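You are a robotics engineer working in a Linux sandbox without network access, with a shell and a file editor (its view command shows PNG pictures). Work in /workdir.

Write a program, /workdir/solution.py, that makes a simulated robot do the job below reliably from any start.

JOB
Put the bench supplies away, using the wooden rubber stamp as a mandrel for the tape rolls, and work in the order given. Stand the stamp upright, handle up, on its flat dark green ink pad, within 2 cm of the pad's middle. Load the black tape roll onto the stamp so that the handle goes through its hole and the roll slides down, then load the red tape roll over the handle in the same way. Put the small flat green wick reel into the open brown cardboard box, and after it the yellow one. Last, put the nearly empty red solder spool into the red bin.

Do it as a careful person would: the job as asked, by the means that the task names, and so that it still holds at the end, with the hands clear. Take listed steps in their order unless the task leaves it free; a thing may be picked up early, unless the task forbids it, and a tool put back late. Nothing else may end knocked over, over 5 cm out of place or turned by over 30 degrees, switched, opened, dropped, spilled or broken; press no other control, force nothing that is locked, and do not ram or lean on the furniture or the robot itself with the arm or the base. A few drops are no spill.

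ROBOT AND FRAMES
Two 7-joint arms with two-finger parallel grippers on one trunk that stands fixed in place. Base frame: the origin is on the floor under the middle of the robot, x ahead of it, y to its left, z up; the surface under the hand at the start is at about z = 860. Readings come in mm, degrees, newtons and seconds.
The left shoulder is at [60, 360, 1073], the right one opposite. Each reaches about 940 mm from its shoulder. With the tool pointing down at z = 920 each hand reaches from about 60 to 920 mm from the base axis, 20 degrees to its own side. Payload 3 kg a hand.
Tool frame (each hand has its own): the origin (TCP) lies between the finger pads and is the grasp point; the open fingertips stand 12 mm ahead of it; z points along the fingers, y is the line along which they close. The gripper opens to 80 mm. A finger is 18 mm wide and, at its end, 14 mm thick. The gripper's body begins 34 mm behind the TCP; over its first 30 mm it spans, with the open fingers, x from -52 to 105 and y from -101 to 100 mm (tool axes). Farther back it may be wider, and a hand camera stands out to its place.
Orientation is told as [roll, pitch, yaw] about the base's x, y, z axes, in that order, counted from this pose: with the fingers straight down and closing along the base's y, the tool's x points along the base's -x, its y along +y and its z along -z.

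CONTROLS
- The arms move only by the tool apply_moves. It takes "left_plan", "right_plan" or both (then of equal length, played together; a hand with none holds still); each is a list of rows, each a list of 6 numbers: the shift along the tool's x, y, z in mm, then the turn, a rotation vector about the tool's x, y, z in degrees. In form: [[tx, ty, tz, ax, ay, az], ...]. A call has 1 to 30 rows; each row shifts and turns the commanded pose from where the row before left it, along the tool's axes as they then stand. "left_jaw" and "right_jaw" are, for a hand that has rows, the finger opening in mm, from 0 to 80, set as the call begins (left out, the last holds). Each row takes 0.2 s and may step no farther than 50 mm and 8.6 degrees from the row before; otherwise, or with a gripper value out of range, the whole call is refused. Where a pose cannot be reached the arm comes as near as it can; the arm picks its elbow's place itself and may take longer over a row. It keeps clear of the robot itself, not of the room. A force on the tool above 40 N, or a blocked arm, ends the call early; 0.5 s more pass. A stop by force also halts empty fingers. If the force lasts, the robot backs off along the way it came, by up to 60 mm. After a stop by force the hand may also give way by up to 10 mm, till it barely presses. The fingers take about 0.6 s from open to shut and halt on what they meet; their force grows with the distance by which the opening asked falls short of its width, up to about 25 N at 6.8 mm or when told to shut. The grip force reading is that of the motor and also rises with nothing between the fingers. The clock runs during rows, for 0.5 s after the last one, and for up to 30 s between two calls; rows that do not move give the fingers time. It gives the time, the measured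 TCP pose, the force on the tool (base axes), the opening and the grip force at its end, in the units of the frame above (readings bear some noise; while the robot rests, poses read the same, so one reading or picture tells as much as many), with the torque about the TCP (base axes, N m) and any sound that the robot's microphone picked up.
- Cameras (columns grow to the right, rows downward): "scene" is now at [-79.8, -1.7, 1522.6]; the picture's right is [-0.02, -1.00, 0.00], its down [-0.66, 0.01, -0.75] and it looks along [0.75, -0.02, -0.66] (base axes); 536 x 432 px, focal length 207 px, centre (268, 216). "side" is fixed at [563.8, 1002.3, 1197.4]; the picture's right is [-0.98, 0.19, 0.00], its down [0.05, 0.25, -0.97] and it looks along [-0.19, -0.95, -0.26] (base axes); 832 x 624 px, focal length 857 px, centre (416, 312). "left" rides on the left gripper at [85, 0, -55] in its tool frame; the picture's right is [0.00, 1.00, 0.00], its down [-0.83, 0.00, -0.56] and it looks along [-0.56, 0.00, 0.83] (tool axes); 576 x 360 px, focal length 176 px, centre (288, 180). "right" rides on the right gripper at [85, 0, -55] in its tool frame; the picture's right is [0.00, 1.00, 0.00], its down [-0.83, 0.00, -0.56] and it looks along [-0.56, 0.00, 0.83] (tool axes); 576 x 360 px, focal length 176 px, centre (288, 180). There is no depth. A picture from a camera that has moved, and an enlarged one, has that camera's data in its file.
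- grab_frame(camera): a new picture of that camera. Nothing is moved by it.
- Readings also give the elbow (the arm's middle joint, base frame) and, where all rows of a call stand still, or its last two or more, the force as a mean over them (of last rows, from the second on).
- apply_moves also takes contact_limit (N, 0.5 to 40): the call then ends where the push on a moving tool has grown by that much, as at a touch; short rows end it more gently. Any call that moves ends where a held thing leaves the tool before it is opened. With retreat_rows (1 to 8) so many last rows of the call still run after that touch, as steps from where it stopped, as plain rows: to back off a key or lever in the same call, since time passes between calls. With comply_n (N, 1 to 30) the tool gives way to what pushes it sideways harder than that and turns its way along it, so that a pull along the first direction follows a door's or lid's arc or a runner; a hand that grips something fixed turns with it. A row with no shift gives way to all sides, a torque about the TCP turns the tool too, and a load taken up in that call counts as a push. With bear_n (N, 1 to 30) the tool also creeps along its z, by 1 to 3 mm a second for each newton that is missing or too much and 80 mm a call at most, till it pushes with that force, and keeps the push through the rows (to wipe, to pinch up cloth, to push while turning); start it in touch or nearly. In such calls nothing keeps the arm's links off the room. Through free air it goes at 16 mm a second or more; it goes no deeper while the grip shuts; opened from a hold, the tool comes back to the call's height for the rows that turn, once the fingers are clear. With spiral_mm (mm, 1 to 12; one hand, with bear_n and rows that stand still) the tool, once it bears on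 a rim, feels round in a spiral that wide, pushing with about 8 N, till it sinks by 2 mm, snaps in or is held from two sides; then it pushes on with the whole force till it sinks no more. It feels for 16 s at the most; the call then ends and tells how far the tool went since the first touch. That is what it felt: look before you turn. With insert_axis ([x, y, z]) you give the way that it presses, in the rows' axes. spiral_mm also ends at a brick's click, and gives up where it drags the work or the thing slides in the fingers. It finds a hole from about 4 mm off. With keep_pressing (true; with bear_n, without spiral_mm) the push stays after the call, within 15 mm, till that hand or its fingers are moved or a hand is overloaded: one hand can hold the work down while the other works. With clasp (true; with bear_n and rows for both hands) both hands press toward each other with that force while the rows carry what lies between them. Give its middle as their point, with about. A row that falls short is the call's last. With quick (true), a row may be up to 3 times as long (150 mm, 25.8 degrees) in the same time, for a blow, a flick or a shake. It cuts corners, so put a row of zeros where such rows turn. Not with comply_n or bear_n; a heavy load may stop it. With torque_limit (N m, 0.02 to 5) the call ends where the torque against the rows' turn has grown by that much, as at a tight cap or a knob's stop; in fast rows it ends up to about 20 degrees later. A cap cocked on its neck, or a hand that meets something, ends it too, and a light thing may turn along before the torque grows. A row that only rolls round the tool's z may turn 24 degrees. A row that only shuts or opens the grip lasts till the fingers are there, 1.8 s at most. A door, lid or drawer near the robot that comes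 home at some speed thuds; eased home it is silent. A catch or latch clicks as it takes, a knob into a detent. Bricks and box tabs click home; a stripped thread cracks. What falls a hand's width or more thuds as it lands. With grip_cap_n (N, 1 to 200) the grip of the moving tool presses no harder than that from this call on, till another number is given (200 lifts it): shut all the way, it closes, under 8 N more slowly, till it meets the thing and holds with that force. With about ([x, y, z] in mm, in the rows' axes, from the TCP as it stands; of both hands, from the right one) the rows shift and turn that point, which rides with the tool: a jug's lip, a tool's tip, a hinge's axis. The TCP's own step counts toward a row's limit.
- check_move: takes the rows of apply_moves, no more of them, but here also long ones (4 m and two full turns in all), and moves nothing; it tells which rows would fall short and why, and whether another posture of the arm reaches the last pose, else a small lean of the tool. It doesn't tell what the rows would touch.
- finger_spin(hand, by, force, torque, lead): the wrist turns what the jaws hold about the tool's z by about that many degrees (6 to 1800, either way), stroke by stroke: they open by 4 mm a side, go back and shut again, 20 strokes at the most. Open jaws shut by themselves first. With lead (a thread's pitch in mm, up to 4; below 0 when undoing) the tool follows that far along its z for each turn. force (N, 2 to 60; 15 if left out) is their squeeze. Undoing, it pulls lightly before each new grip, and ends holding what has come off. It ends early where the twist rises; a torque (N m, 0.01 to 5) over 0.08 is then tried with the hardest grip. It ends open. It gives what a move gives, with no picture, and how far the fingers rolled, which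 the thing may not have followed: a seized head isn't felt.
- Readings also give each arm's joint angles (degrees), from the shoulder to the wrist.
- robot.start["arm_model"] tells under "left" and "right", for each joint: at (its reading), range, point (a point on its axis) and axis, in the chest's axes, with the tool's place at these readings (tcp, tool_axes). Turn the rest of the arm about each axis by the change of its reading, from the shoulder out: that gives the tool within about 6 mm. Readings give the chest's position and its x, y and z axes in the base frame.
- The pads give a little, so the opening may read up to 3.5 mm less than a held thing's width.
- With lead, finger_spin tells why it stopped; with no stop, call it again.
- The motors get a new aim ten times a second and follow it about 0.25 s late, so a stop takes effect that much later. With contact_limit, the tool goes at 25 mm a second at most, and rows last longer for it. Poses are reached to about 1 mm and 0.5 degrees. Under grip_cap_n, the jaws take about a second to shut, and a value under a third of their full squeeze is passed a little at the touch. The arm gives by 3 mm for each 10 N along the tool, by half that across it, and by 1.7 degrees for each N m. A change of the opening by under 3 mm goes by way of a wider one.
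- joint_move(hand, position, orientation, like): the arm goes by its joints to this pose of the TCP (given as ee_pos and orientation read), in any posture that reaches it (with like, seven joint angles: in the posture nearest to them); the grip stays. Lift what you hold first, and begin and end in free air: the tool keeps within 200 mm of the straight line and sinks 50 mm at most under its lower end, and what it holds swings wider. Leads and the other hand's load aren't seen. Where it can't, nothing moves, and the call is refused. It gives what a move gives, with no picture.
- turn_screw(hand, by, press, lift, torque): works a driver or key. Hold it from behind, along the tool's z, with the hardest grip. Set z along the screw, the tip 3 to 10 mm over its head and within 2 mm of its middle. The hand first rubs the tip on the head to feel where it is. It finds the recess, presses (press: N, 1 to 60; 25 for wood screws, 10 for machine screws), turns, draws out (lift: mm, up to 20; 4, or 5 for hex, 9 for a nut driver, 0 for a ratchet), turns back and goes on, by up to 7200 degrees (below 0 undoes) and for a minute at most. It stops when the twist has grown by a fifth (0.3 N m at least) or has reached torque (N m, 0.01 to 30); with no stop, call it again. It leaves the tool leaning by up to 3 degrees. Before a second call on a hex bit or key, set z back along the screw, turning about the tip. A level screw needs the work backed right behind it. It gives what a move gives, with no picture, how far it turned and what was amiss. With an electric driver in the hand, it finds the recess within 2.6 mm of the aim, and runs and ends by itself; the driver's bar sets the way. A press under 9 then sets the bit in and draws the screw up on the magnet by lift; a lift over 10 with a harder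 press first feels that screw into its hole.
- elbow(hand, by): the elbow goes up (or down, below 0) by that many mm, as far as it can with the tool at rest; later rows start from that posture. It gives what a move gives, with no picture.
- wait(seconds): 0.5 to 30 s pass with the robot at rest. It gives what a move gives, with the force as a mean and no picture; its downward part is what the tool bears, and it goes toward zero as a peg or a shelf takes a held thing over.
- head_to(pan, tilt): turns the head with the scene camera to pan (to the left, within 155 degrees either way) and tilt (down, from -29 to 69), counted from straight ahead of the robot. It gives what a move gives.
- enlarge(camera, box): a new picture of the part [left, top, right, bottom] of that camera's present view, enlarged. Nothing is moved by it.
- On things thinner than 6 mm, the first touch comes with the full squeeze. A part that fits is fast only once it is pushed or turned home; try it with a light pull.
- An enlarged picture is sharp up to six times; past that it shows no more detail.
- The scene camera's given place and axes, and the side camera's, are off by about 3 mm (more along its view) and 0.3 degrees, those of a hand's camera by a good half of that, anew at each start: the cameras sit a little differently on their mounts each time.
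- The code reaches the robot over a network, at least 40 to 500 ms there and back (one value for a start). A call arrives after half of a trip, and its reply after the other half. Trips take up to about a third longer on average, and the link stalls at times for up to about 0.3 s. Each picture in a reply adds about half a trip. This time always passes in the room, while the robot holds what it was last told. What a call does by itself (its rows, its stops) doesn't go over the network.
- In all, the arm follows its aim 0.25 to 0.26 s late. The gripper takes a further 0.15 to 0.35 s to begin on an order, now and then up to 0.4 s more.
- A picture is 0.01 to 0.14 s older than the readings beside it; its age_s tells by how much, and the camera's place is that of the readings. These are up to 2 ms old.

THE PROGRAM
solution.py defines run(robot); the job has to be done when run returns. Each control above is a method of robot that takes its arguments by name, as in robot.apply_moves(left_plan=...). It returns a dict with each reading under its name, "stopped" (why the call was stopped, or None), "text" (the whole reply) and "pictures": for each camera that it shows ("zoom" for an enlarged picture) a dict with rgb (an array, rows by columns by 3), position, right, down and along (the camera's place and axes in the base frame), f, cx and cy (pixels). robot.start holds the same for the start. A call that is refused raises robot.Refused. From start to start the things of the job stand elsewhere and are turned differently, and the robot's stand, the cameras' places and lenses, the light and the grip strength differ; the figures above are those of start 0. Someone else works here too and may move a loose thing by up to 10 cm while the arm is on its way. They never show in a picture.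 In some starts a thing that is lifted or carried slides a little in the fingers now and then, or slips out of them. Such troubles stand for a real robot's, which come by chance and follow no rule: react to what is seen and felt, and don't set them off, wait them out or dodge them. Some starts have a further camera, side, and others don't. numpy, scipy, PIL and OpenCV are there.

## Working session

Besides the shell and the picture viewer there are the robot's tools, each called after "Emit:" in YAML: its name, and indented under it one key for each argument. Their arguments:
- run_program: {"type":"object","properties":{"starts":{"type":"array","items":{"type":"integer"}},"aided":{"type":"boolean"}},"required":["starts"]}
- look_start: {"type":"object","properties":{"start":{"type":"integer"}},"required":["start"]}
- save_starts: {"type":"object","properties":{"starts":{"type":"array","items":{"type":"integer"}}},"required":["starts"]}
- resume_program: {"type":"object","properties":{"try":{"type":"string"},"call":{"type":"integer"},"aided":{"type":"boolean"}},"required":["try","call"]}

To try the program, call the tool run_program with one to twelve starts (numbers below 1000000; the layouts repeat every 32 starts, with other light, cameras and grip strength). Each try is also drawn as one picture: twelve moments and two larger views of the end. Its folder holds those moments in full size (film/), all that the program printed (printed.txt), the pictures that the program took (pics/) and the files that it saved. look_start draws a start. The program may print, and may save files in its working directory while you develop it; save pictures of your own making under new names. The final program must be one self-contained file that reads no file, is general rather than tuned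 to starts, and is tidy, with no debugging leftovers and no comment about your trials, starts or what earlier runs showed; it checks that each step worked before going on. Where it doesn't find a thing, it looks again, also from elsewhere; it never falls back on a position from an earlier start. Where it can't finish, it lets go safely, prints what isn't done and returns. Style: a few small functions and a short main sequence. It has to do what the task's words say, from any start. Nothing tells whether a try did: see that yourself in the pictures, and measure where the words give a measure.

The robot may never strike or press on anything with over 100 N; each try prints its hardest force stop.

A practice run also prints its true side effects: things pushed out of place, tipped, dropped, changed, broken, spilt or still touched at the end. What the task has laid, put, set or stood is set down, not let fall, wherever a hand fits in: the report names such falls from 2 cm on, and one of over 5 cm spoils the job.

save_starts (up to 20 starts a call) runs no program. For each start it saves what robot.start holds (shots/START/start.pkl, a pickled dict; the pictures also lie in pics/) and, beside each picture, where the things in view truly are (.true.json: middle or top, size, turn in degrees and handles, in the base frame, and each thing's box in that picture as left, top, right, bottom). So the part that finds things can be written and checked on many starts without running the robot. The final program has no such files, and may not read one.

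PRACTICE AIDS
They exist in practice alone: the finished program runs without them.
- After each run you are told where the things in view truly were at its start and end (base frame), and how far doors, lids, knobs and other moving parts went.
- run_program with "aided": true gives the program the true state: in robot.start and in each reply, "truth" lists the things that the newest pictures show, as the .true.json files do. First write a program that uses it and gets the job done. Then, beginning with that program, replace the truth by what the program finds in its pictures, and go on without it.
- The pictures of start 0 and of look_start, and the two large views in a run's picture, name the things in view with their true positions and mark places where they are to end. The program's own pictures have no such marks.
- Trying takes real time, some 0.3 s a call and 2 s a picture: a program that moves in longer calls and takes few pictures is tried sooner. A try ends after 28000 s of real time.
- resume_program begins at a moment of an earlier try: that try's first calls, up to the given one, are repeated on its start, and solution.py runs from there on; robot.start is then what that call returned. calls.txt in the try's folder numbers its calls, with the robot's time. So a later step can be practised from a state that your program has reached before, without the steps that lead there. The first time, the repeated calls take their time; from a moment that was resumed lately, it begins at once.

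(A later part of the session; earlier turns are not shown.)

Emit:
run_program:
  starts: [0,5,9]
  aided: true

```text
start 0: the program ran to its end; ended at 410 s after 302 calls; force stops 0; side effects: none; picture: runs/006_start0/film.png
truly, at the start (base frame, mm): rubber stamp middle [493.0, 160.0, 890.0], turned 42.0 degrees; ink pad middle [664.0, 125.0, 865.0], turned -131.0 degrees; insulating tape middle [463.0, 448.0, 869.0], turned -30.0 degrees; insulating tape middle [663.0, 340.0, 869.0], turned 86.0 degrees; desoldering wick reel middle [613.0, -29.0, 864.0], turned -27.0 degrees; shipping box middle [490.0, -91.0, 880.0], turned 67.0 degrees; desoldering wick reel middle [538.0, 70.0, 864.0], turned -177.0 degrees; nearly empty solder spool middle [522.0, -288.0, 881.0], turned 32.0 degrees; reject bin middle [636.0, -392.0, 877.0], turned 173.0 degrees; hold-down bar middle [808.0, 241.0, 944.0], slid to -0.1 (shut 0.0, open 14.0); solar panel middle [872.0, 243.0, 918.0], turned -90.0 degrees; soldering pallet middle [872.0, 243.0, 914.0], turned -90.0 degrees; belt switch middle [775.0, -295.0, 924.0], turned to 50.0 degrees (shut 0.0, open 100.0); stopper switch middle [775.0, -350.0, 924.0], turned to 0.0 degrees (shut 0.0, open 90.0); clamp switch middle [775.0, -405.0, 924.0], turned to 0.0 degrees (shut 0.0, open 90.0)
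truly, at the end (base frame, mm): rubber stamp middle [493.0, 160.0, 890.0], turned 42.0 degrees; ink pad middle [664.0, 125.0, 865.0], turned -131.0 degrees; insulating tape middle [463.0, 448.0, 869.0], turned -30.0 degrees; insulating tape middle [663.0, 340.0, 869.0], turned 86.0 degrees; desoldering wick reel middle [613.0, -29.0, 864.0], turned -27.0 degrees; shipping box middle [490.0, -91.0, 880.0], turned 67.0 degrees; desoldering wick reel middle [538.0, 70.0, 864.0], turned -177.0 degrees; nearly empty solder spool middle [522.0, -288.0, 881.0], turned 32.0 degrees; reject bin middle [636.0, -392.0, 877.0], turned 173.0 degrees; belt switch middle [775.0, -295.0, 924.0], turned to 50.0 degrees (shut 0.0, open 100.0); stopper switch middle [775.0, -350.0, 924.0], turned to 0.0 degrees (shut 0.0, open 90.0); test button middle [971.0, -335.0, 905.0], slid to -0.0 (shut 0.0, open 4.0); dross drawer middle [1021.0, -4.0, 878.0], slid to 0.0 (shut 0.0, open 42.0); tester lid middle [1039.0, -285.0, 929.0], turned to 0.0 degrees (shut 0.0, open 100.0); clamp switch middle [775.0, -405.0, 924.0], turned to 0.0 degrees (shut 0.0, open 90.0); broad tip cartridge middle [1050.0, -415.0, 911.0], turned -90.0 degrees
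truly, parts that move: hold-down bar slides from 0 (shut) to 14 (open) mm: -0.1 at the start, -0.2 to -0.1 on the way, -0.2 at the end; belt switch turns from 0 (shut) to 100 (open) degrees: 50 at the start, 50 to 50 on the way, 50 at the end; stopper switch turns from 0 (shut) to 90 (open) degrees: 0 at the start, 0 to 0 on the way, 0 at the end; clamp switch turns from 0 (shut) to 90 (open) degrees: 0 at the start, 0 to 0 on the way, 0 at the end; main switch turns from 0 (shut) to 90 (open) degrees: 90 at the start, 90 to 90 on the way, 90 at the end; emergency stop button slides from 0 (shut) to 8 (open) mm: 0 at the start, 0 to 0 on the way, 0 at the end; reset button slides from 0 (shut) to 4 (open) mm: -0 at the start, -0 to -0 on the way, -0 at the end; dross drawer slides from 0 (shut) to 42 (open) mm: 0 at the start, 0 to 0 on the way, 0 at the end

start 5: the program ran to its end; ended at 383 s after 297 calls; force stops 0; side effects: none; picture: runs/006_start5/film.png
truly, at the start (base frame, mm): rubber stamp middle [580.0, 276.0, 890.0], turned 149.0 degrees; ink pad middle [666.0, 85.0, 865.0], turned -14.0 degrees; insulating tape middle [723.0, 275.0, 869.0], turned -12.0 degrees; insulating tape middle [608.0, 362.0, 869.0], turned -83.0 degrees; desoldering wick reel middle [721.0, -5.0, 864.0], turned -179.0 degrees; shipping box middle [591.0, -170.0, 880.0], turned 115.0 degrees; desoldering wick reel middle [605.0, -3.0, 864.0], turned -34.0 degrees; nearly empty solder spool middle [509.0, -321.0, 881.0], turned 16.0 degrees; reject bin middle [664.0, -482.0, 877.0], turned -163.0 degrees; hold-down bar middle [858.0, 191.0, 944.0], slid to -0.1 (shut 0.0, open 14.0); belt switch middle [825.0, -345.0, 924.0], turned to 50.0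 degrees (shut 0.0, open 100.0); stopper switch middle [825.0, -400.0, 924.0], turned to 0.0 degrees (shut 0.0, open 90.0); solar panel middle [922.0, 193.0, 918.0], turned -90.0 degrees; soldering pallet middle [922.0, 193.0, 914.0], turned -90.0 degrees; clamp switch middle [825.0, -455.0, 924.0], turned to 0.0 degrees (shut 0.0, open 90.0)
truly, at the end (base frame, mm): rubber stamp middle [666.0, 85.0, 900.0], turned -49.0 degrees; ink pad middle [666.0, 85.0, 865.0], turned -14.0 degrees; insulating tape middle [723.0, 275.0, 869.0], turned -12.0 degrees; insulating tape middle [608.0, 362.0, 869.0], turned -83.0 degrees; desoldering wick reel middle [721.0, -5.0, 864.0], turned -179.0 degrees; shipping box middle [591.0, -170.0, 880.0], turned 115.0 degrees; desoldering wick reel middle [605.0, -3.0, 864.0], turned -34.0 degrees; nearly empty solder spool middle [509.0, -321.0, 881.0], turned 16.0 degrees; reject bin middle [664.0, -482.0, 877.0], turned -163.0 degrees; hold-down bar middle [858.0, 191.0, 944.0], slid to -0.1 (shut 0.0, open 14.0); solar panel middle [922.0, 193.0, 918.0], turned -90.0 degrees; soldering pallet middle [922.0, 193.0, 914.0], turned -90.0 degrees; clamp switch middle [825.0, -455.0, 924.0], turned to 0.0 degrees (shut 0.0, open 90.0); stopper switch middle [825.0, -400.0, 924.0], turned to 0.0 degrees (shut 0.0, open 90.0); dross drawer middle [1071.0, -54.0, 878.0], slid to 0.0 (shut 0.0, open 42.0); belt switch middle [825.0, -345.0, 924.0], turned to 50.0 degrees (shut 0.0, open 100.0)
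truly, parts that move: hold-down bar slides from 0 (shut) to 14 (open) mm: -0.1 at the start, -0.1 to -0.1 on the way, -0.1 at the end; belt switch turns from 0 (shut) to 100 (open) degrees: 50 at the start, 50 to 50 on the way, 50 at the end; stopper switch turns from 0 (shut) to 90 (open) degrees: 0 at the start, 0 to 0 on the way, 0 at the end; clamp switch turns from 0 (shut) to 90 (open) degrees: 0 at the start, 0 to 0 on the way, 0 at the end; reset button slides from 0 (shut) to 4 (open) mm: -0 at the start, -0 to -0 on the way, -0 at the end; spares cupboard door turns from 0 (shut) to 110 (open) degrees: 0 at the start, 0 to 0 on the way, 0 at the end; dross drawer slides from 0 (shut) to 42 (open) mm: 0 at the start, 0 to 0 on the way, 0 at the end

start 9: the program ran to its end; ended at 368 s after 303 calls; force stops 0; side effects: none; picture: runs/006_start9/film.png
truly, at the start (base frame, mm): rubber stamp middle [545.0, 81.0, 890.0], turned -131.0 degrees; ink pad middle [554.0, 262.0, 865.0], turned -20.0 degrees; insulating tape middle [698.0, 245.0, 869.0], turned 35.0 degrees; insulating tape middle [697.0, 106.0, 869.0], turned -113.0 degrees; desoldering wick reel middle [461.0, 46.0, 864.0], turned 76.0 degrees; shipping box middle [675.0, -91.0, 880.0], turned -116.0 degrees; desoldering wick reel middle [607.0, 21.0, 864.0], turned -171.0 degrees; nearly empty solder spool middle [492.0, -319.0, 881.0], turned 7.0 degrees; reject bin middle [603.0, -427.0, 877.0], turned 161.0 degrees; hold-down bar middle [808.0, 191.0, 944.0], slid to -0.1 (shut 0.0, open 14.0); belt switch middle [775.0, -345.0, 924.0], turned to 50.0 degrees (shut 0.0, open 100.0); stopper switch middle [775.0, -400.0, 924.0], turned to 0.0 degrees (shut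 0.0, open 90.0); solar panel middle [872.0, 193.0, 918.0], turned -90.0 degrees; soldering pallet middle [872.0, 193.0, 914.0], turned -90.0 degrees; clamp switch middle [775.0, -455.0, 924.0], turned to 0.0 degrees (shut 0.0, open 90.0); reset button middle [775.0, -510.0, 917.0], slid to -0.0 (shut 0.0, open 4.0)
truly, at the end (base frame, mm): rubber stamp middle [554.0, 263.0, 900.0], turned -26.0 degrees; ink pad middle [554.0, 262.0, 865.0], turned -20.0 degrees; insulating tape middle [698.0, 245.0, 869.0], turned 35.0 degrees; insulating tape middle [697.0, 106.0, 869.0], turned -113.0 degrees; desoldering wick reel middle [461.0, 46.0, 864.0], turned 76.0 degrees; shipping box middle [675.0, -91.0, 880.0], turned -116.0 degrees; desoldering wick reel middle [607.0, 21.0, 864.0], turned -171.0 degrees; nearly empty solder spool middle [492.0, -319.0, 881.0], turned 7.0 degrees; reject bin middle [603.0, -427.0, 877.0], turned 161.0 degrees; hold-down bar middle [808.0, 191.0, 944.0], slid to -0.1 (shut 0.0, open 14.0); solar panel middle [872.0, 193.0, 918.0], turned -90.0 degrees; soldering pallet middle [872.0, 193.0, 914.0], turned -90.0 degrees; clamp switch middle [775.0, -455.0, 924.0], turned to 0.0 degrees (shut 0.0, open 90.0); stopper switch middle [775.0, -400.0, 924.0], turned to 0.0 degrees (shut 0.0, open 90.0); belt switch middle [775.0, -345.0, 924.0], turned to 50.0 degrees (shut 0.0, open 100.0); reset button middle [775.0, -510.0, 917.0], slid to -0.0 (shut 0.0, open 4.0)
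truly, parts that move: hold-down bar slides from 0 (shut) to 14 (open) mm: -0.1 at the start, -0.1 to -0.1 on the way, -0.1 at the end; belt switch turns from 0 (shut) to 100 (open) degrees: 50 at the start, 50 to 50 on the way, 50 at the end; stopper switch turns from 0 (shut) to 90 (open) degrees: 0 at the start, 0 to 0 on the way, 0 at the end; clamp switch turns from 0 (shut) to 90 (open) degrees: 0 at the start, 0 to 0 on the way, 0 at the end; reset button slides from 0 (shut) to 4 (open) mm: -0 at the start, -0 to -0 on the way, -0 at the end
```

```bash
cd /workdir; grep -h -E 'PROBE|RELEASE|Error' runs/006*/printed.txt; head -40 runs/006_start0/printed.txt | cut -c1-130
```

```text
PROBE (-40, 480, np.float64(45.7), False, array([-39.7, 480.2]))
PROBE (-28, 480, np.float64(46.0), False, array([-27.4, 479.6]))
PROBE (-16, 480, np.float64(45.8), False, array([-15.9, 479.8]))
PROBE (0, 480, np.float64(44.4), False, array([-1.000e-01,  4.795e+02]))
PROBE (20, 480, np.float64(89.1), True, array([ 19.9, 480.1]))
PROBE (-40, 505, np.float64(45.1), False, array([-39.3, 505.7]))
PROBE (-28, 505, np.float64(45.9), False, array([-28.1, 504.9]))
PROBE (-16, 505, np.float64(44.0), False, array([-16. , 504.8]))
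PROBE (0, 505, np.float64(59.0), True, array([2.000e-01, 5.038e+02]))
PROBE (20, 505, np.float64(89.3), True, array([ 19.8, 505.2]))
PROBE (-40, 530, np.float64(65.1), True, array([-40.3, 530.1]))
PROBE (-28, 530, np.float64(64.4), True, array([-27.4, 529.1]))
PROBE (-16, 530, np.float64(65.4), True, array([-16.5, 529.5]))
PROBE (0, 530, np.float64(84.3), True, array([2.000e-01, 5.296e+02]))
PROBE (20, 530, np.float64(89.8), True, array([ 20.2, 530. ]))
PROBE (-40, 565, np.float64(81.1), True, array([-39.4, 565.3]))
PROBE (-28, 565, np.float64(86.9), True, array([-27.7, 564.4]))
PROBE (-16, 565, np.float64(89.6), True, array([-15.6, 565.6]))
PROBE (0, 565, np.float64(89.9), True, array([5.00e-01, 5.65e+02]))
PROBE (20, 565, np.float64(89.2), True, array([ 20. , 565.4]))
PROBE (-40, 600, np.float64(53.0), True, array([-39.2, 599.7]))
PROBE (-28, 600, np.float64(64.4), True, array([-28.4, 600.3]))
PROBE (-16, 600, np.float64(87.7), True, array([-15.8, 600.2]))
PROBE (0, 600, np.float64(87.8), True, array([  0. , 600.2]))
PROBE (20, 600, np.float64(89.2), True, array([ 20.3, 600. ]))
PROBE (-40, 640, np.float64(45.5), False, array([-39.2, 639.6]))
PROBE (-28, 640, np.float64(46.2), False, array([-27.9, 640.2]))
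PROBE (-16, 640, np.float64(44.9), False, array([-16. , 639.6]))
PROBE (0, 640, np.float64(45.3), False, array([-2.000e-01,  6.402e+02]))
PROBE (20, 640, np.float64(50.2), True, array([ 20.1, 640.6]))
PROBE (25, 250, np.float64(46.8), True, array([ 18.9, 336.6]))
PROBE (37, 250, np.float64(45.2), True, array([ 17.9, 327.5]))
PROBE (50, 250, np.float64(41.2), False, array([ 15.1, 322.9]))
PROBE (25, 300, np.float64(24.3), False, array([ 13.7, 317.6]))
PROBE (37, 300, np.float64(15.0), True, array([ 15.8, 315.7]))
PROBE (50, 300, np.float64(42.1), False, array([ 13.6, 317.9]))
PROBE (25, 400, np.float64(47.4), False, array([ 24.6, 400.6]))
PROBE (37, 400, np.float64(89.5), True, array([ 37.5, 400.5]))
PROBE (50, 400, np.float64(89.5), True, array([ 44.6, 400.6]))
PROBE (25, 450, np.float64(47.1), True, array([ 24.9, 449.9]))
PROBE (37, 450, np.float64(93.8), True, array([ 36.7, 450.8]))
PROBE (50, 450, np.float64(93.7), True, array([ 50.1, 449.9]))
PROBE (-70, 0, np.float64(38.4), False, array([-69.7,  -0.1]))
PROBE (-62, 0, np.float64(52.4), True, array([-62. ,  -0.2]))
PROBE (-54, 0, np.float64(52.3), True, array([-54.4,  -1. ]))
PROBE (-30, 0, np.float64(52.3), True, array([-29.7,   0.4]))
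PROBE (-30, 42, np.float64(52.3), True, array([-30. ,  41.7]))
PROBE (-30, 50, np.float64(39.4), False, array([-30.4,  49.4]))
PROBE (-30, 58, np.float64(39.9), False, array([-30.3,  58.1]))
PROBE (25, 100, np.float64(66.1), True, array([25.5, 98.5]))
PROBE (40, 100, np.float64(89.3), True, array([39.8, 99.6]))
PROBE (55, 100, np.float64(66.0), True, array([55.8, 98.3]))
PROBE (40, 70, np.float64(61.2), True, array([40.1, 70.8]))
PROBE (40, 150, np.float64(94.1), True, array([ 40.2, 149.9]))
PROBE (55, 150, np.float64(94.1), True, array([ 54.5, 149.8]))
RELEASE 0 0 [ 0.6 -0.3  0.4] 149.0 0
RELEASE 1 0 [ 0.  -0.2  1.4] 149.0 0
RELEASE 2 0 [ 0.5 -0.2  0.6] 150.0 0
RELEASE 3 0 [-0.2  0.   1.1] 150.0 0
RELEASE 0 25 [-0.4  0.   1.3] 125.0 0
RELEASE 1 25 [ 0.5 -0.3  0.9] 100.0 0
RELEASE 2 25 [0.5 0.3 1.2] 75.0 0
RELEASE 3 25 [-1.   0.9  0.5] 49.0 0
RELEASE 0 -25 [ 0.6 -0.2  1.3] 74.0 0
RELEASE 1 -25 [0.3 0.2 1.5] 99.0 0
RELEASE 2 -25 [-0.4  0.2  1. ] 125.0 0
RELEASE 3 -25 [ 0.  -0.5  1.2] 150.0 0
RELEASE 0 -40 [ 0.2 -0.2  1.1] -170.0 0
RELEASE 1 -40 [-0.7  0.   0.9] -130.0 0
RELEASE 2 -40 [-1.1 -0.4  1.2] -90.0 0
RELEASE 3 -40 [ 0.1 -0.1  0.8] -49.0 0
RELEASE 0 0 [-0.4  0.1  0.2] -134.0 0
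RELEASE 1 0 [0.  0.2 1. ] -134.0 0
RELEASE 2 0 [-0.4  0.   0.7] -135.0 0
RELEASE 3 0 [0.2 0.4 0.8] -135.0 0
RELEASE 0 25 [-1.  -0.2  0.7] -160.0 0
RELEASE 1 25 [-0.1 -0.6  0.8] 175.0 0
RELEASE 2 25 [1.3 0.6 0.8] 151.0 0
RELEASE 3 25 [-0.1  0.   1.4] 126.0 0
RELEASE 0 -25 [0.2 0.7 1. ] 151.0 0
RELEASE 1 -25 [  0.2 -19.9  60.1] 174.0 1
RELEASE 2 -25 [  0.5 -18.9  60.1] 174.0 0
RELEASE 3 -25 [ 0.3  8.  -0.1] 174.0 0
RELEASE 0 -40 [0.2 0.4 0.8] -147.0 0
RELEASE 1 -40 [-0.4 -1.3  0.9] -106.0 0
RELEASE 2 -40 [-0.2  0.1  0.5] -66.0 0
RELEASE 3 -40 [-0.1  0.5  1. ] -26.0 0
   0.8 right go [ 476.3 -191.9 1171.9] 0 err [0.1 0.1 0. ] [0.0, 0.0, 0.0] gap 79.8 F [0.3, 0.1, 1.0] 0.1  
   2.7 right go [ 470. -430. 1170.] 0 err [ 0.6  0.2 -0.1] [0.2, 0.0, 0.1] gap 79.8 F [-0.3, -0.8, -0.1] 0.0  
   4.0 left go [ 538.6  224.5 1050. ] 0 err [ 0.4 -0.4  1.2] [0.0, 0.0, 0.0] gap 80.0 F [-0.5, -0.3, 1.0] 0.1  
   6.4 left go [ 725.  235. 1000.] 0 err [ 0.1  0.4 -0.1] [0.0, 0.0, 0.0] gap 80.0 F [0.4, 0.4, 0.1] 0.0  
   8.2 left go [735. 185. 967.] 0 err [-0.2  0.   0.2] [0.0, 0.2, 0.2] gap 0.0 F [0.1, 0.6, 0.1] 19.5  
  12.2 left go [735. 185. 917.] 0 err [0.3 0.2 0.7] [0.0, 0.2, 0.2] gap 0.0 F [0.1, 0.1, -0.3] 19.1  
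  13.3 left go [735. 185. 967.] 0 err [-0.1  0.5  0.9] [0.0, 0.2, 0.2] gap 0.0 F [-0.1, -0.3, -0.1] 19.3  
  14.9 left go [747. 185. 967.] 0 err [ 1.3 -0.7  0.6] [0.0, -0.4, -0.4] gap 0.0 F [0.3, -0.1, 0.4] 18.9  
  15.8 left go [745.7 185.7 966.4] 0 err [ 0.5 -0.4  0.2] [0.0, -0.4, -0.3] gap 0.0 F [-0.3, -0.7, -0.4] 19.0  
  16.6 left go [746.5 185.4 966.8] 0 err [ 0.8 -1.   0.7] [0.0, -0.3, -0.4] gap 0.0 F [0.5, 0.2, 0.3] 19.2  
  17.5 left go [746.2 186.  966.3] 0 err [ 0.1 -0.6  0. ] [0.0, -0.3, -0.3] gap 0.0 F [-1.0, 0.5, 0.6] 19.0  
  18.3 left go [746.9 185.6 967. ] 0 err [ 0.4 -1.2  0.5] [0.0, -0.4, -0.4] gap 0.0 F [-0.1, 0.5, -0.5] 19.0  
  22.5 left go [746.9 185.6 917. ] 0 err [ 0.7 -1.   1. ] [0.0, -0.3, -0.3] gap 0.0 F [0.4, 0.6, 0.4] 19.3  
  23.6 left go [746.9 185.6 967. ] 0 err [-0.2 -0.9  1.4] [0.0, -0.4, -0.3] gap 0.0 F [-1.1, 0.2, -0.6] 19.2  
  24.6 left go [759. 185. 967.] 0 err [-0.1 -0.1 -0.6] [0.0, 0.2, 0.2] gap 0.0 F [0.4, -0.2, 0.1] 18.9  
  25.4 left go [759.1 185.1 967.6] 0 err [ 0.7 -0.4  0. ] [0.0, 0.1, 0.2] gap 0.0 F [0.0, -0.2, 0.2] 19.4  
  26.3 left go [758.3 185.4 967. ] 0 err [ 0.6  0.4 -0.7] [0.0, 0.1, 0.2] gap 0.0 F [0.6, 0.2, 0.5] 19.3  
  27.1 left go [758.4 184.6 967.7] 0 err [ 0.6  0.1 -0.1] [0.0, 0.1, 0.1] gap 0.0 F [0.5, -0.5, 0.4] 18.7  
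  28.0 left go [758.4 184.9 967.1] 0 err [ 0.5 -0.1 -0.6] [0.0, 0.1, 0.2] gap 0.0 F [0.6, -0.4, 0.4] 18.8  
  32.0 left go [758.4 184.9 917. ] 0 err [ 0.7 -0.1  0.8] [0.0, 0.1, 0.2] gap 0.0 F [0.1, 0.7, 0.0] 19.3  
  33.1 left go [758.4 184.9 967. ] 0 err [1.1 0.4 0.8] [0.0, 0.1, 0.1] gap 0.0 F [0.4, -0.6, -0.1] 19.6  
  33.9 left go [775. 185. 967.] 0 err [-0.6 -0.2  0.6] [0.0, 0.2, 0.2] gap 0.0 F [-0.1, 0.2, 0.3] 20.0  
  34.8 left go [775.6 185.2 966.4] 0 err [-0.1 -0.5 -0.3] [0.0, 0.2, 0.2] gap 0.0 F [0.6, 0.5, -0.3] 18.6  
  35.6 left go [775.1 185.5 967.3] 0 err [ 0.3 -1.   0. ] [0.0, 0.1, 0.2] gap 0.0 F [0.5, -0.2, 0.1] 19.3  
  36.6 left go [774.7 186.  967. ] 0 err [-0.3 -0.3 -0.8] [0.0, 0.1, 0.2] gap 0.0 F [-0.1, -0.6, 0.4] 19.6  
  37.5 left go [775.3 185.3 967.8] 0 err [-0.  -0.6 -0.5] [0.0, 0.2, 0.1] gap 0.0 F [0.2, 0.4, 0.2] 19.6  
  41.5 left go [775.3 185.3 917. ] 0 err [-0.4 -0.8 -0.6] [0.0, 0.2, 0.2] gap 0.0 F [-1.0, -0.8, -0.6] 18.9  
  42.6 left go [775.3 185.3 967. ] 0 err [-0.8 -0.5 -0.6] [0.0, 0.2, 0.2] gap 0.0 F [0.0, -0.1, -0.7] 19.1  
  43.6 left go [795. 185. 967.] 0 err [ 0.2  0.  -0.2] [0.0, 0.1, -0.4] gap 0.0 F [0.6, -0.1, -0.8] 19.5  
  45.0 left go [795. 185. 917.] 0 err [-0.1  0.1 44.1] [0.0, 0.1, -0.4] gap 0.0 F [-0.1, 0.6, 0.7] 19.2 stopped in row 4 (left han
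  45.8 left go [795. 185. 967.] 0 err [ 0.8  0.2 -0.3] [0.0, 0.0, -0.4] gap 0.0 F [0.6, -0.6, -0.6] 18.7  
  46.9 left go [735. 210. 967.] 0 err [-1.5 -0.1 -1.5] [0.0, -0.4, 0.2] gap 0.0 F [0.3, 0.0, 0.5] 19.2  
  47.8 left go [736.5 210.1 968.5] 0 err [-0.7 -1.3 -0.3] [0.0, -0.3, 0.1] gap 0.0 F [0.2, -0.5, -0.4] 19.5  
  48.6 left go [735.7 211.3 967.3] 0 err [-0.1  0.1 -0.6] [0.0, -0.3, 0.1] gap 0.0 F [0.3, 0.0, 0.4] 18.2  
  49.5 left go [735.1 209.9 967.6] 0 err [-0.7 -0.8  0.3] [0.0, -0.3, 0.1] gap 0.0 F [0.0, -0.2, 0.0] 19.5  
  50.3 left go [735.7 210.8 966.7] 0 err [ 0.1 -0.5  0.4] [0.0, -0.3, 0.1] gap 0.0 F [0.1, -0.4, -0.9] 19.2  
  54.4 left go [735.7 210.8 917. ] 0 err [ 0.  -0.1  0.1] [0.0, -0.2, 0.1] gap 0.0 F [-0.8, 0.2, 0.2] 19.0  
  55.4 left go [735.7 210.8 967. ] 0 err [-1.  -0.1  0.2] [0.0, -0.3, 0.1] gap 0.0 F [-0.1, 0.1, 0.2] 19.0  
  56.3 left go [747. 210. 967.] 0 err [-0.3  0.4 -0.1] [0.0, 0.2, 0.2] gap 0.0 F [0.6, -0.3, 0.0] 19.3  
  60.5 left go [747. 210. 917.] 0 err [-0.1 -0.1  0.9] [0.0, 0.2, 0.1] gap 0.0 F [-0.5, -0.4, -0.9] 19.1  
```

```bash
cd /workdir; ls; ls dev runs shots | head -80; cat dev/common.py dev/mont.py dev/showlog.py dev/fix.py
```

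```text
dev
pics
runs
shots
solution.py
start0
dev:
aided1.py
common.py
fix.py
m1.png
m2.png
m3.png
mont.py
showlog.py

runs:
003_start0
004_start0
005_start1
005_start2
005_start3
005_start4
005_start5
005_start6
006_start0
006_start5
006_start9

shots:
0
1
10
11
12
13
14
15
16
17
18
19
2
20
21
3
4
5
6
7
8
9
import pickle, json, glob, os, numpy as np
def load(s):
    return pickle.load(open(f'/workdir/shots/{s}/start.pkl','rb'))
def truth(s):
    out={}
    for f in glob.glob(f'/workdir/shots/{s}/pics/*.true.json'):
        for t in json.load(open(f))['things']:
            out[(t['name'],tuple(t['centre']))]=t
    return list(out.values())
import cv2
def pic(path):
    j=json.load(open(path+'.json'))
    p={k:(np.array(v) if isinstance(v,list) else v) for k,v in j.items()}
    p['rgb']=cv2.imread(path+'.png')[...,::-1].copy(); return p
def ray(p,u,v): return p['along']+p['right']*(u-p['cx'])/p['f']+p['down']*(v-p['cy'])/p['f']
def hit(p,u,v,axis,val):
    d=ray(p,u,v); return p['position']+d*(val-p['position'][axis])/d[axis]
def proj(p,P):
    d=np.asarray(P,float)-p['position']; z=d@p['along']
    return np.stack([p['cx']+p['f']*(d@p['right'])/z,p['cy']+p['f']*(d@p['down'])/z],-1)
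def ortho(p,x0,x1,y0,y1,z=860,s=1.):
    X,Y=np.meshgrid(np.arange(x1,x0,-s),np.arange(y1,y0,-s),indexing='ij')
    uv=proj(p,np.stack([X,Y,np.full_like(X,z)],-1)).astype(np.float32)
    return cv2.remap(p['rgb'],uv[...,0]-.5,uv[...,1]-.5,cv2.INTER_LINEAR)
import sys, cv2, numpy as np
from common import *
def grid(ims,cols):
    h=max(i.shape[0] for i in ims); w=max(i.shape[1] for i in ims)
    rows=-(-len(ims)//cols)
    out=np.zeros((rows*h,cols*w,3),np.uint8)
    for k,i in enumerate(ims):
        out[k//cols*h:k//cols*h+i.shape[0],k%cols*w:k%cols*w+i.shape[1]]=i
    return out
def save(name,im): cv2.imwrite('/workdir/dev/'+name,im[...,::-1])
import sys
from mont import *
L=pickle.load(open(sys.argv[1]+'/log.pkl','rb'))
pat=sys.argv[2].split(',')
ims=[]
for i,e in enumerate(L):
    if any(q in e['tag'] for q in pat):
        im=cv2.resize(e['pic']['rgb'],(432,270),interpolation=cv2.INTER_AREA); cv2.putText(im,f"{i} {e['tag']}",(4,16),0,.55,(255,0,255),2); ims.append(im)
save('m1.png',grid(ims[:24],4)); print(len(ims),[L[k]['pic']['rgb'].shape for k in (0,3)])
from mont import *
import itertools
def Bof(s): return np.array([x for x in truth(s) if x['name']=='belt switch'][0]['centre'][:2]+[860.])
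def drawbox(im,p,B,b,k,o,col):
    P=np.array(list(itertools.product(b[0:2],b[2:4],(0,b[4]))))+B
    uv=(proj(p,P)-o)*k
    for i in range(8):
        for j in range(i):
            if bin(i^j).count('1')==1: cv2.line(im,tuple(uv[i].astype(int)),tuple(uv[j].astype(int)),col,1,cv2.LINE_AA)
boxes=[(-20,40,512,548,75),(-20,40,580,625,75),(40,160,70,1130,72),(-55,55,-325,35,52)]
ims=[]
for s in range(22):
    p=load(s)['pictures']['side']; B=Bof(s); c=B+[20,570,40]
    uv=proj(p,c); d=(c-p['position'])@p['along']; h=p['f']*110/d
    if 20<uv[0]<812 and 20<uv[1]<604:
        k=215/h; o=uv-h
        im=cv2.warpAffine(p['rgb'],np.array([[k,0,-o[0]*k+k/2],[0,k,-o[1]*k+k/2]]),(430,430),flags=cv2.INTER_CUBIC)
        for b in boxes[:2]: drawbox(im,p,B,b,k,o,(255,0,255))
        cv2.putText(im,f"{s} {(p['position']-B).round()}",(4,16),0,.55,(0,200,0),2); ims.append(im)
print(len(ims)); save('m1.png',grid(ims[:12],4))
```

```bash
cd /workdir; cat dev/aided1.py
```

```text
import numpy as np, time, pickle
from scipy.spatial.transform import Rotation as Rot
BENCH=860.
R0=np.diag([-1.,1,-1])
def rot(yaw,pitch=0): return Rot.from_euler('ZY',[yaw,pitch],degrees=True).as_matrix()@R0
LOG=[]
class Arm:
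    def __init__(s,robot,name):
        s.robot,s.name=robot,name; s.read(robot.start); s.sync()
    def read(s,r):
        n=s.name; s.r=r
        s.pos=np.array(r[n+'_ee_pos']); s.R=Rot.from_euler('xyz',r[n+'_orientation'],degrees=True).as_matrix()@R0
        s.gap=r[n+'_finger_gap']
    def sync(s):
        s.aim,s.aimR=s.pos.copy(),s.R.copy()
        y=s.r[s.name+'_orientation'][2]; o=getattr(s,'yaw',y); s.yaw=o+(y-o+180)%360-180
    def rows(s,p,yaw,step):
        n=int(max(1,np.ceil(np.linalg.norm(p-s.aim)/step),np.ceil(abs(yaw-s.yaw)/7.5)))
        a,R=s.aim,s.aimR; out=[]
        for k in range(1,n+1):
            b=s.aim+(p-s.aim)*k/n; Q=rot(s.yaw+(yaw-s.yaw)*k/n)
            out.append([*(R.T@(b-a)),*Rot.from_matrix(R.T@Q).as_rotvec(degrees=True)]); a,R=b,Q
        return np.array(out).tolist()
    def go(s,p=None,yaw=None,z=None,step=40,jaw=None,still=0,**k):
        p=np.array(s.aim if p is None else p,float)
        if z is not None: p=np.array([p[0],p[1],z])
        yaw=s.yaw if yaw is None else yaw
        rows=s.rows(p,yaw,step)+[[0.]*6]*still
        if jaw is not None: k[s.name+'_jaw']=jaw
        for i in range(0,len(rows),30):
            r=s.robot.apply_moves(**{s.name+'_plan':rows[i:i+30]},**k); s.read(r)
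            if r['stopped']: break
        print(f"{r['clock']:6.1f} {s.name} go",p.round(1),round(yaw),'err',(s.pos-p).round(1),r[s.name+'_orientation'],'gap',s.gap,'F',r[s.name+'_wrist_force'],r[s.name+'_gripper_force'],(r['stopped'] or '')[:90],[ (k,v) for k,v in r.items() if not k.startswith(('left','right','chest','head','clock','text','stopped','truth','pictures'))] or '')
        if r['stopped'] and "row's line" in r['stopped']:
            d=(p-s.aim)/np.linalg.norm(p-s.aim); s.aim=s.aim+d*(d@(s.pos-s.aim))
        elif r['stopped']: s.sync()
        else: s.aim,s.aimR,s.yaw=p,rot(yaw),yaw
        return r['stopped']
NAMES={'stamp':'rubber stamp','pad':'ink pad','black':'insulating tape','red':'insulating tape','green':'desoldering wick reel','yellow':'desoldering wick reel','box':'shipping box','bin':'reject bin','spool':'nearly empty solder spool'}
def proj(p,P):
    d=np.asarray(P,float)-p['position']; z=d@p['along']
    return np.stack([p['cx']+p['f']*(d@p['right'])/z,p['cy']+p['f']*(d@p['down'])/z],-1)
W={}
def update(truth):
    for n,full in NAMES.items():
        c=[t for t in truth if t['name']==full]
        if not c: continue
        if n in('black','red','green','yellow'):
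            o={'black':'red','red':'black','green':'yellow','yellow':'green'}[n]
            d=lambda t,m: np.linalg.norm(np.array(t['centre'])-W[m]['centre'])
            if len(c)==2: c=[c[0]] if d(c[0],n)+d(c[1],o)<d(c[1],n)+d(c[0],o) else [c[1]]
            elif d(c[0],n)>d(c[0],o): continue
        t=c[0]
        if n in W and n not in HELD and np.linalg.norm(np.array(t['centre'])-W[n]['centre'])>2.5: print('   MOVED',n,W[n]['centre'],W[n]['yaw'],'->',t['centre'],t['yaw'],t['tilt'])
        W[n]=t
HELD=[]
def look(arm,tag,P=None,half=60):
    if P is None: r=arm.robot.grab_frame(camera=arm.name); p=r['pictures'][arm.name]
    else:
        c=dict(position=arm.pos+arm.R@[85,0,-55],right=arm.R[:,1],down=arm.R@[-.827,0,-.562],along=arm.R@[-.562,0,.827],f=176,cx=288,cy=180)
        u,v=proj(c,P); h=176*half/((P-c['position'])@c['along'])
        r=arm.robot.enlarge(camera=arm.name,box=[int(max(0,u-h)),int(max(0,v-h)),int(min(576,u+h)),int(min(360,v+h))]); p=r['pictures']['zoom']
    for n in HELD: W[n]=dict(W[n],centre=list(arm.pos))
    update(r['truth'])
    for n in HELD: print('   held',n,(arm.R.T@(np.array(W[n]['centre'])-arm.pos)).round(1),'tilt',W[n]['tilt'],'yaw',W[n]['yaw']-round(arm.yaw))
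    LOG.append(dict(tag=tag,pic=p,world={k:dict(v) for k,v in W.items()},hand=arm.name,pos=arm.pos,R=arm.R,gap=arm.gap,held=list(HELD)))
def boxpts(x0,x1,y0,y1,z):
    return [(x,y,z) for x in np.linspace(x0,x1,int((x1-x0)/8)+2) for y in np.linspace(y0,y1,int((y1-y0)/8)+2)]
def hand_pts(g):
    p=boxpts(-20,20,-101,101,-34)+boxpts(-52,-30,-15,15,-42)+boxpts(72,107,-13,13,-46)
    for z,t in((12,0),(12,5),(12,10),(12,14),(4,14),(-4,14),(-10,18.5),(-16,23),(-21,26.5)):
        for s in(1,-1): p+=[(x,s*(g/2+t),z) for x in(-10,0,10)]
    return np.array(p)
def clearance(P,skip):
    best=99
    obs=[(t['centre'][:2],t['yaw'],t['size'],t['foot_top_z'][1],n) for n,t in W.items() if n not in skip]
    for c,s,top in(((0,-145),(110,360),912),((0,-135),(30,320),937),((0,-285),(44,44),950),((100,600),(120,1060),930),((40,572),(120,130),955)):
        obs.append((B+c,0,s,top,'fix'))
    for c,yaw,size,top,n in obs:
        q=(P[:,:2]-c)@Rot.from_euler('z',yaw,degrees=True).as_matrix()[:2,:2]
        if n in('black','red','green','yellow','spool'): d=np.hypot(*q.T)-size[0]/2
        else:
            e=np.abs(q)-np.array(size[:2])/2; d=np.hypot(*np.maximum(e,0).T)+np.minimum(e.max(1),0)
            if n in('box','bin'): d=np.abs(d+1.5)-1.5
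        h=P[:,2]-top
        best=min(best,(np.hypot(np.maximum(d,0),np.maximum(h,0))+np.minimum(np.maximum(d,h),0)).min())
    return best
def choose_yaw(arm,p,g,skip):
    side=1 if arm.name=='left' else -1
    az=np.degrees(np.arctan2(p[1]-side*360,p[0]-60))
    ys=az+side*np.arange(-190,101,5.); H=hand_pts(g)
    c=np.array([clearance(p+H@rot(y).T,skip) for y in ys])
    k=np.argmax(np.minimum(c,15)-.02*np.abs(ys)); print('   yaw',ys[k].round(),'clear',c[k].round(1)); return ys[k]
GRIP={'stamp':(29,11,50),'black':(17,62,80),'red':(17,62,80),'green':(13.5,46,66),'yellow':(13.5,46,66),'spool':(42,60,80)}
def pick(arm,n):
    dz,w,op=GRIP[n]
    for attempt in range(4):
        c=np.array(W[n]['centre']); p=np.array([c[0],c[1],W[n]['foot_top_z'][0]+dz]); top=W[n]['foot_top_z'][1]
        yaw=choose_yaw(arm,p,op,[n])
        if arm.aim[2]<990: arm.go(z=990)
        arm.go(p,yaw,z=1000,jaw=op); look(arm,'hoverfull '+n); look(arm,'hover '+n,c,60)
        if np.linalg.norm(c-W[n]['centre'])>3: continue
        arm.go(p,z=top+25); look(arm,'near '+n,c,50)
        if np.linalg.norm(c-W[n]['centre'])>3: continue
        if arm.go(p,step=5,contact_limit=6): continue
        arm.go(jaw=0,still=1); look(arm,'gripped '+n,c,50)
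        if abs(arm.gap-w)>5: arm.go(jaw=op); continue
        HELD.append(n)
        arm.go(z=p[2]+30,step=10); look(arm,'lifted '+n,c+[0,0,30],50)
        return True
def place(arm,n,dest,height):
    dz,w,op=GRIP[n]
    for attempt in range(4):
        c=np.array(W[dest]['centre']); p=np.array([c[0],c[1],BENCH+height+dz])
        yaw=choose_yaw(arm,p,w+6,[n]+(['stamp','black','pad'] if dest=='stamp' else []))
        if arm.go(z=945+dz,step=20): return
        if arm.go(p-rot(yaw)[:,0]*50,yaw,z=945+dz,step=30): return
        look(arm,'destfull '+n);look(arm,'dest '+n,c,75 if dest in('box','bin') else 55)
        if np.linalg.norm(c-W[dest]['centre'])>3: continue
        if arm.go(p,z=945+dz,step=15): return
        look(arm,'inhand '+n,arm.pos+[0,0,-10],50)
        if np.linalg.norm(c-W[dest]['centre'])>3: continue
        off=np.array(W[n]['centre'])-arm.pos; p[:2]-=off[:2]*(np.linalg.norm(off[:2])>1.5)
        arm.go(p,z=945+dz)
        if not arm.go(z=p[2]+4,step=4,contact_limit=3): arm.go(z=p[2]-4,step=1,contact_limit=2)
        look(arm,'down '+n,arm.pos+[0,0,-10],60)
        arm.go(jaw=w+6 if dest in('box','bin') else op,still=2); HELD.clear()
        if n=='stamp': look(arm,'opened '+n,arm.pos+[0,0,-10],60); print('   opened',W[n])
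        arm.go(z=990,step=20); look(arm,'after '+n,c,70); print('   RESULT',n,W[n],W[dest]['centre'])
        return True
def run(robot):
    global B
    st=robot.start; T=st['truth']
    B=np.array([t['centre'][:2] for t in T if t['name']=='belt switch'][0])
    def colour(t,r,z):
        best=None
        for cam in('left','right'):
            p=st['pictures'][cam]; uv=proj(p,[[t['centre'][0]+r*np.cos(a),t['centre'][1]+r*np.sin(a),z] for a in np.arange(12)*.52]).astype(int)
            if (uv>0).all() and (uv<[575,300]).all():
                d=abs(t['centre'][1]-p['position'][1])
                if best is None or d<best[0]: best=d,p['rgb'][uv[:,1],uv[:,0]].mean(0)
        return best[1]
    U=list({(t['name'],tuple(t['centre'])):t for t in T}.values())
    W['black'],W['red']=sorted([t for t in U if t['name']==NAMES['red']],key=lambda t:colour(t,26,879)[0])
    W['green'],W['yellow']=sorted([t for t in U if t['name']==NAMES['green']],key=lambda t:colour(t,20,868)[0])
    update(U)
    L,Rr=Arm(robot,'left'),Arm(robot,'right')
    park=lambda a:(a.go(z=max(a.aim[2],1020)),a.go([470,430 if a is L else -430,1170],0,step=45,jaw=80),look(a,'park'))
    try:
        park(Rr); park(L); cur=L
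        for n,dest,h in(('stamp','pad',10.5),('black','stamp',23.5),('red','stamp',42.5),('green','box',3),('yellow','box',12),('spool','bin',2.5)):
            far=lambda a:max(np.hypot(W[m]['centre'][0]-60,W[m]['centre'][1]-(360 if a is L else -360)) for m in(n,dest))
            arm=min((L,Rr),key=far); print('STEP',n,arm.name,round(far(arm)))
            if arm is not cur: park(cur); cur=arm
            for k in range(3):
                if pick(arm,n) and place(arm,n,dest,h): break
                robot.wait(seconds=1); arm.go(z=1020); look(arm,'lost '+n); HELD.clear(); print('   LOST',W[n])
                if W[n]['tilt']>20: return
        park(cur)
    finally:
        pickle.dump(LOG,open('log.pkl','wb')); print('.'*3000)
```

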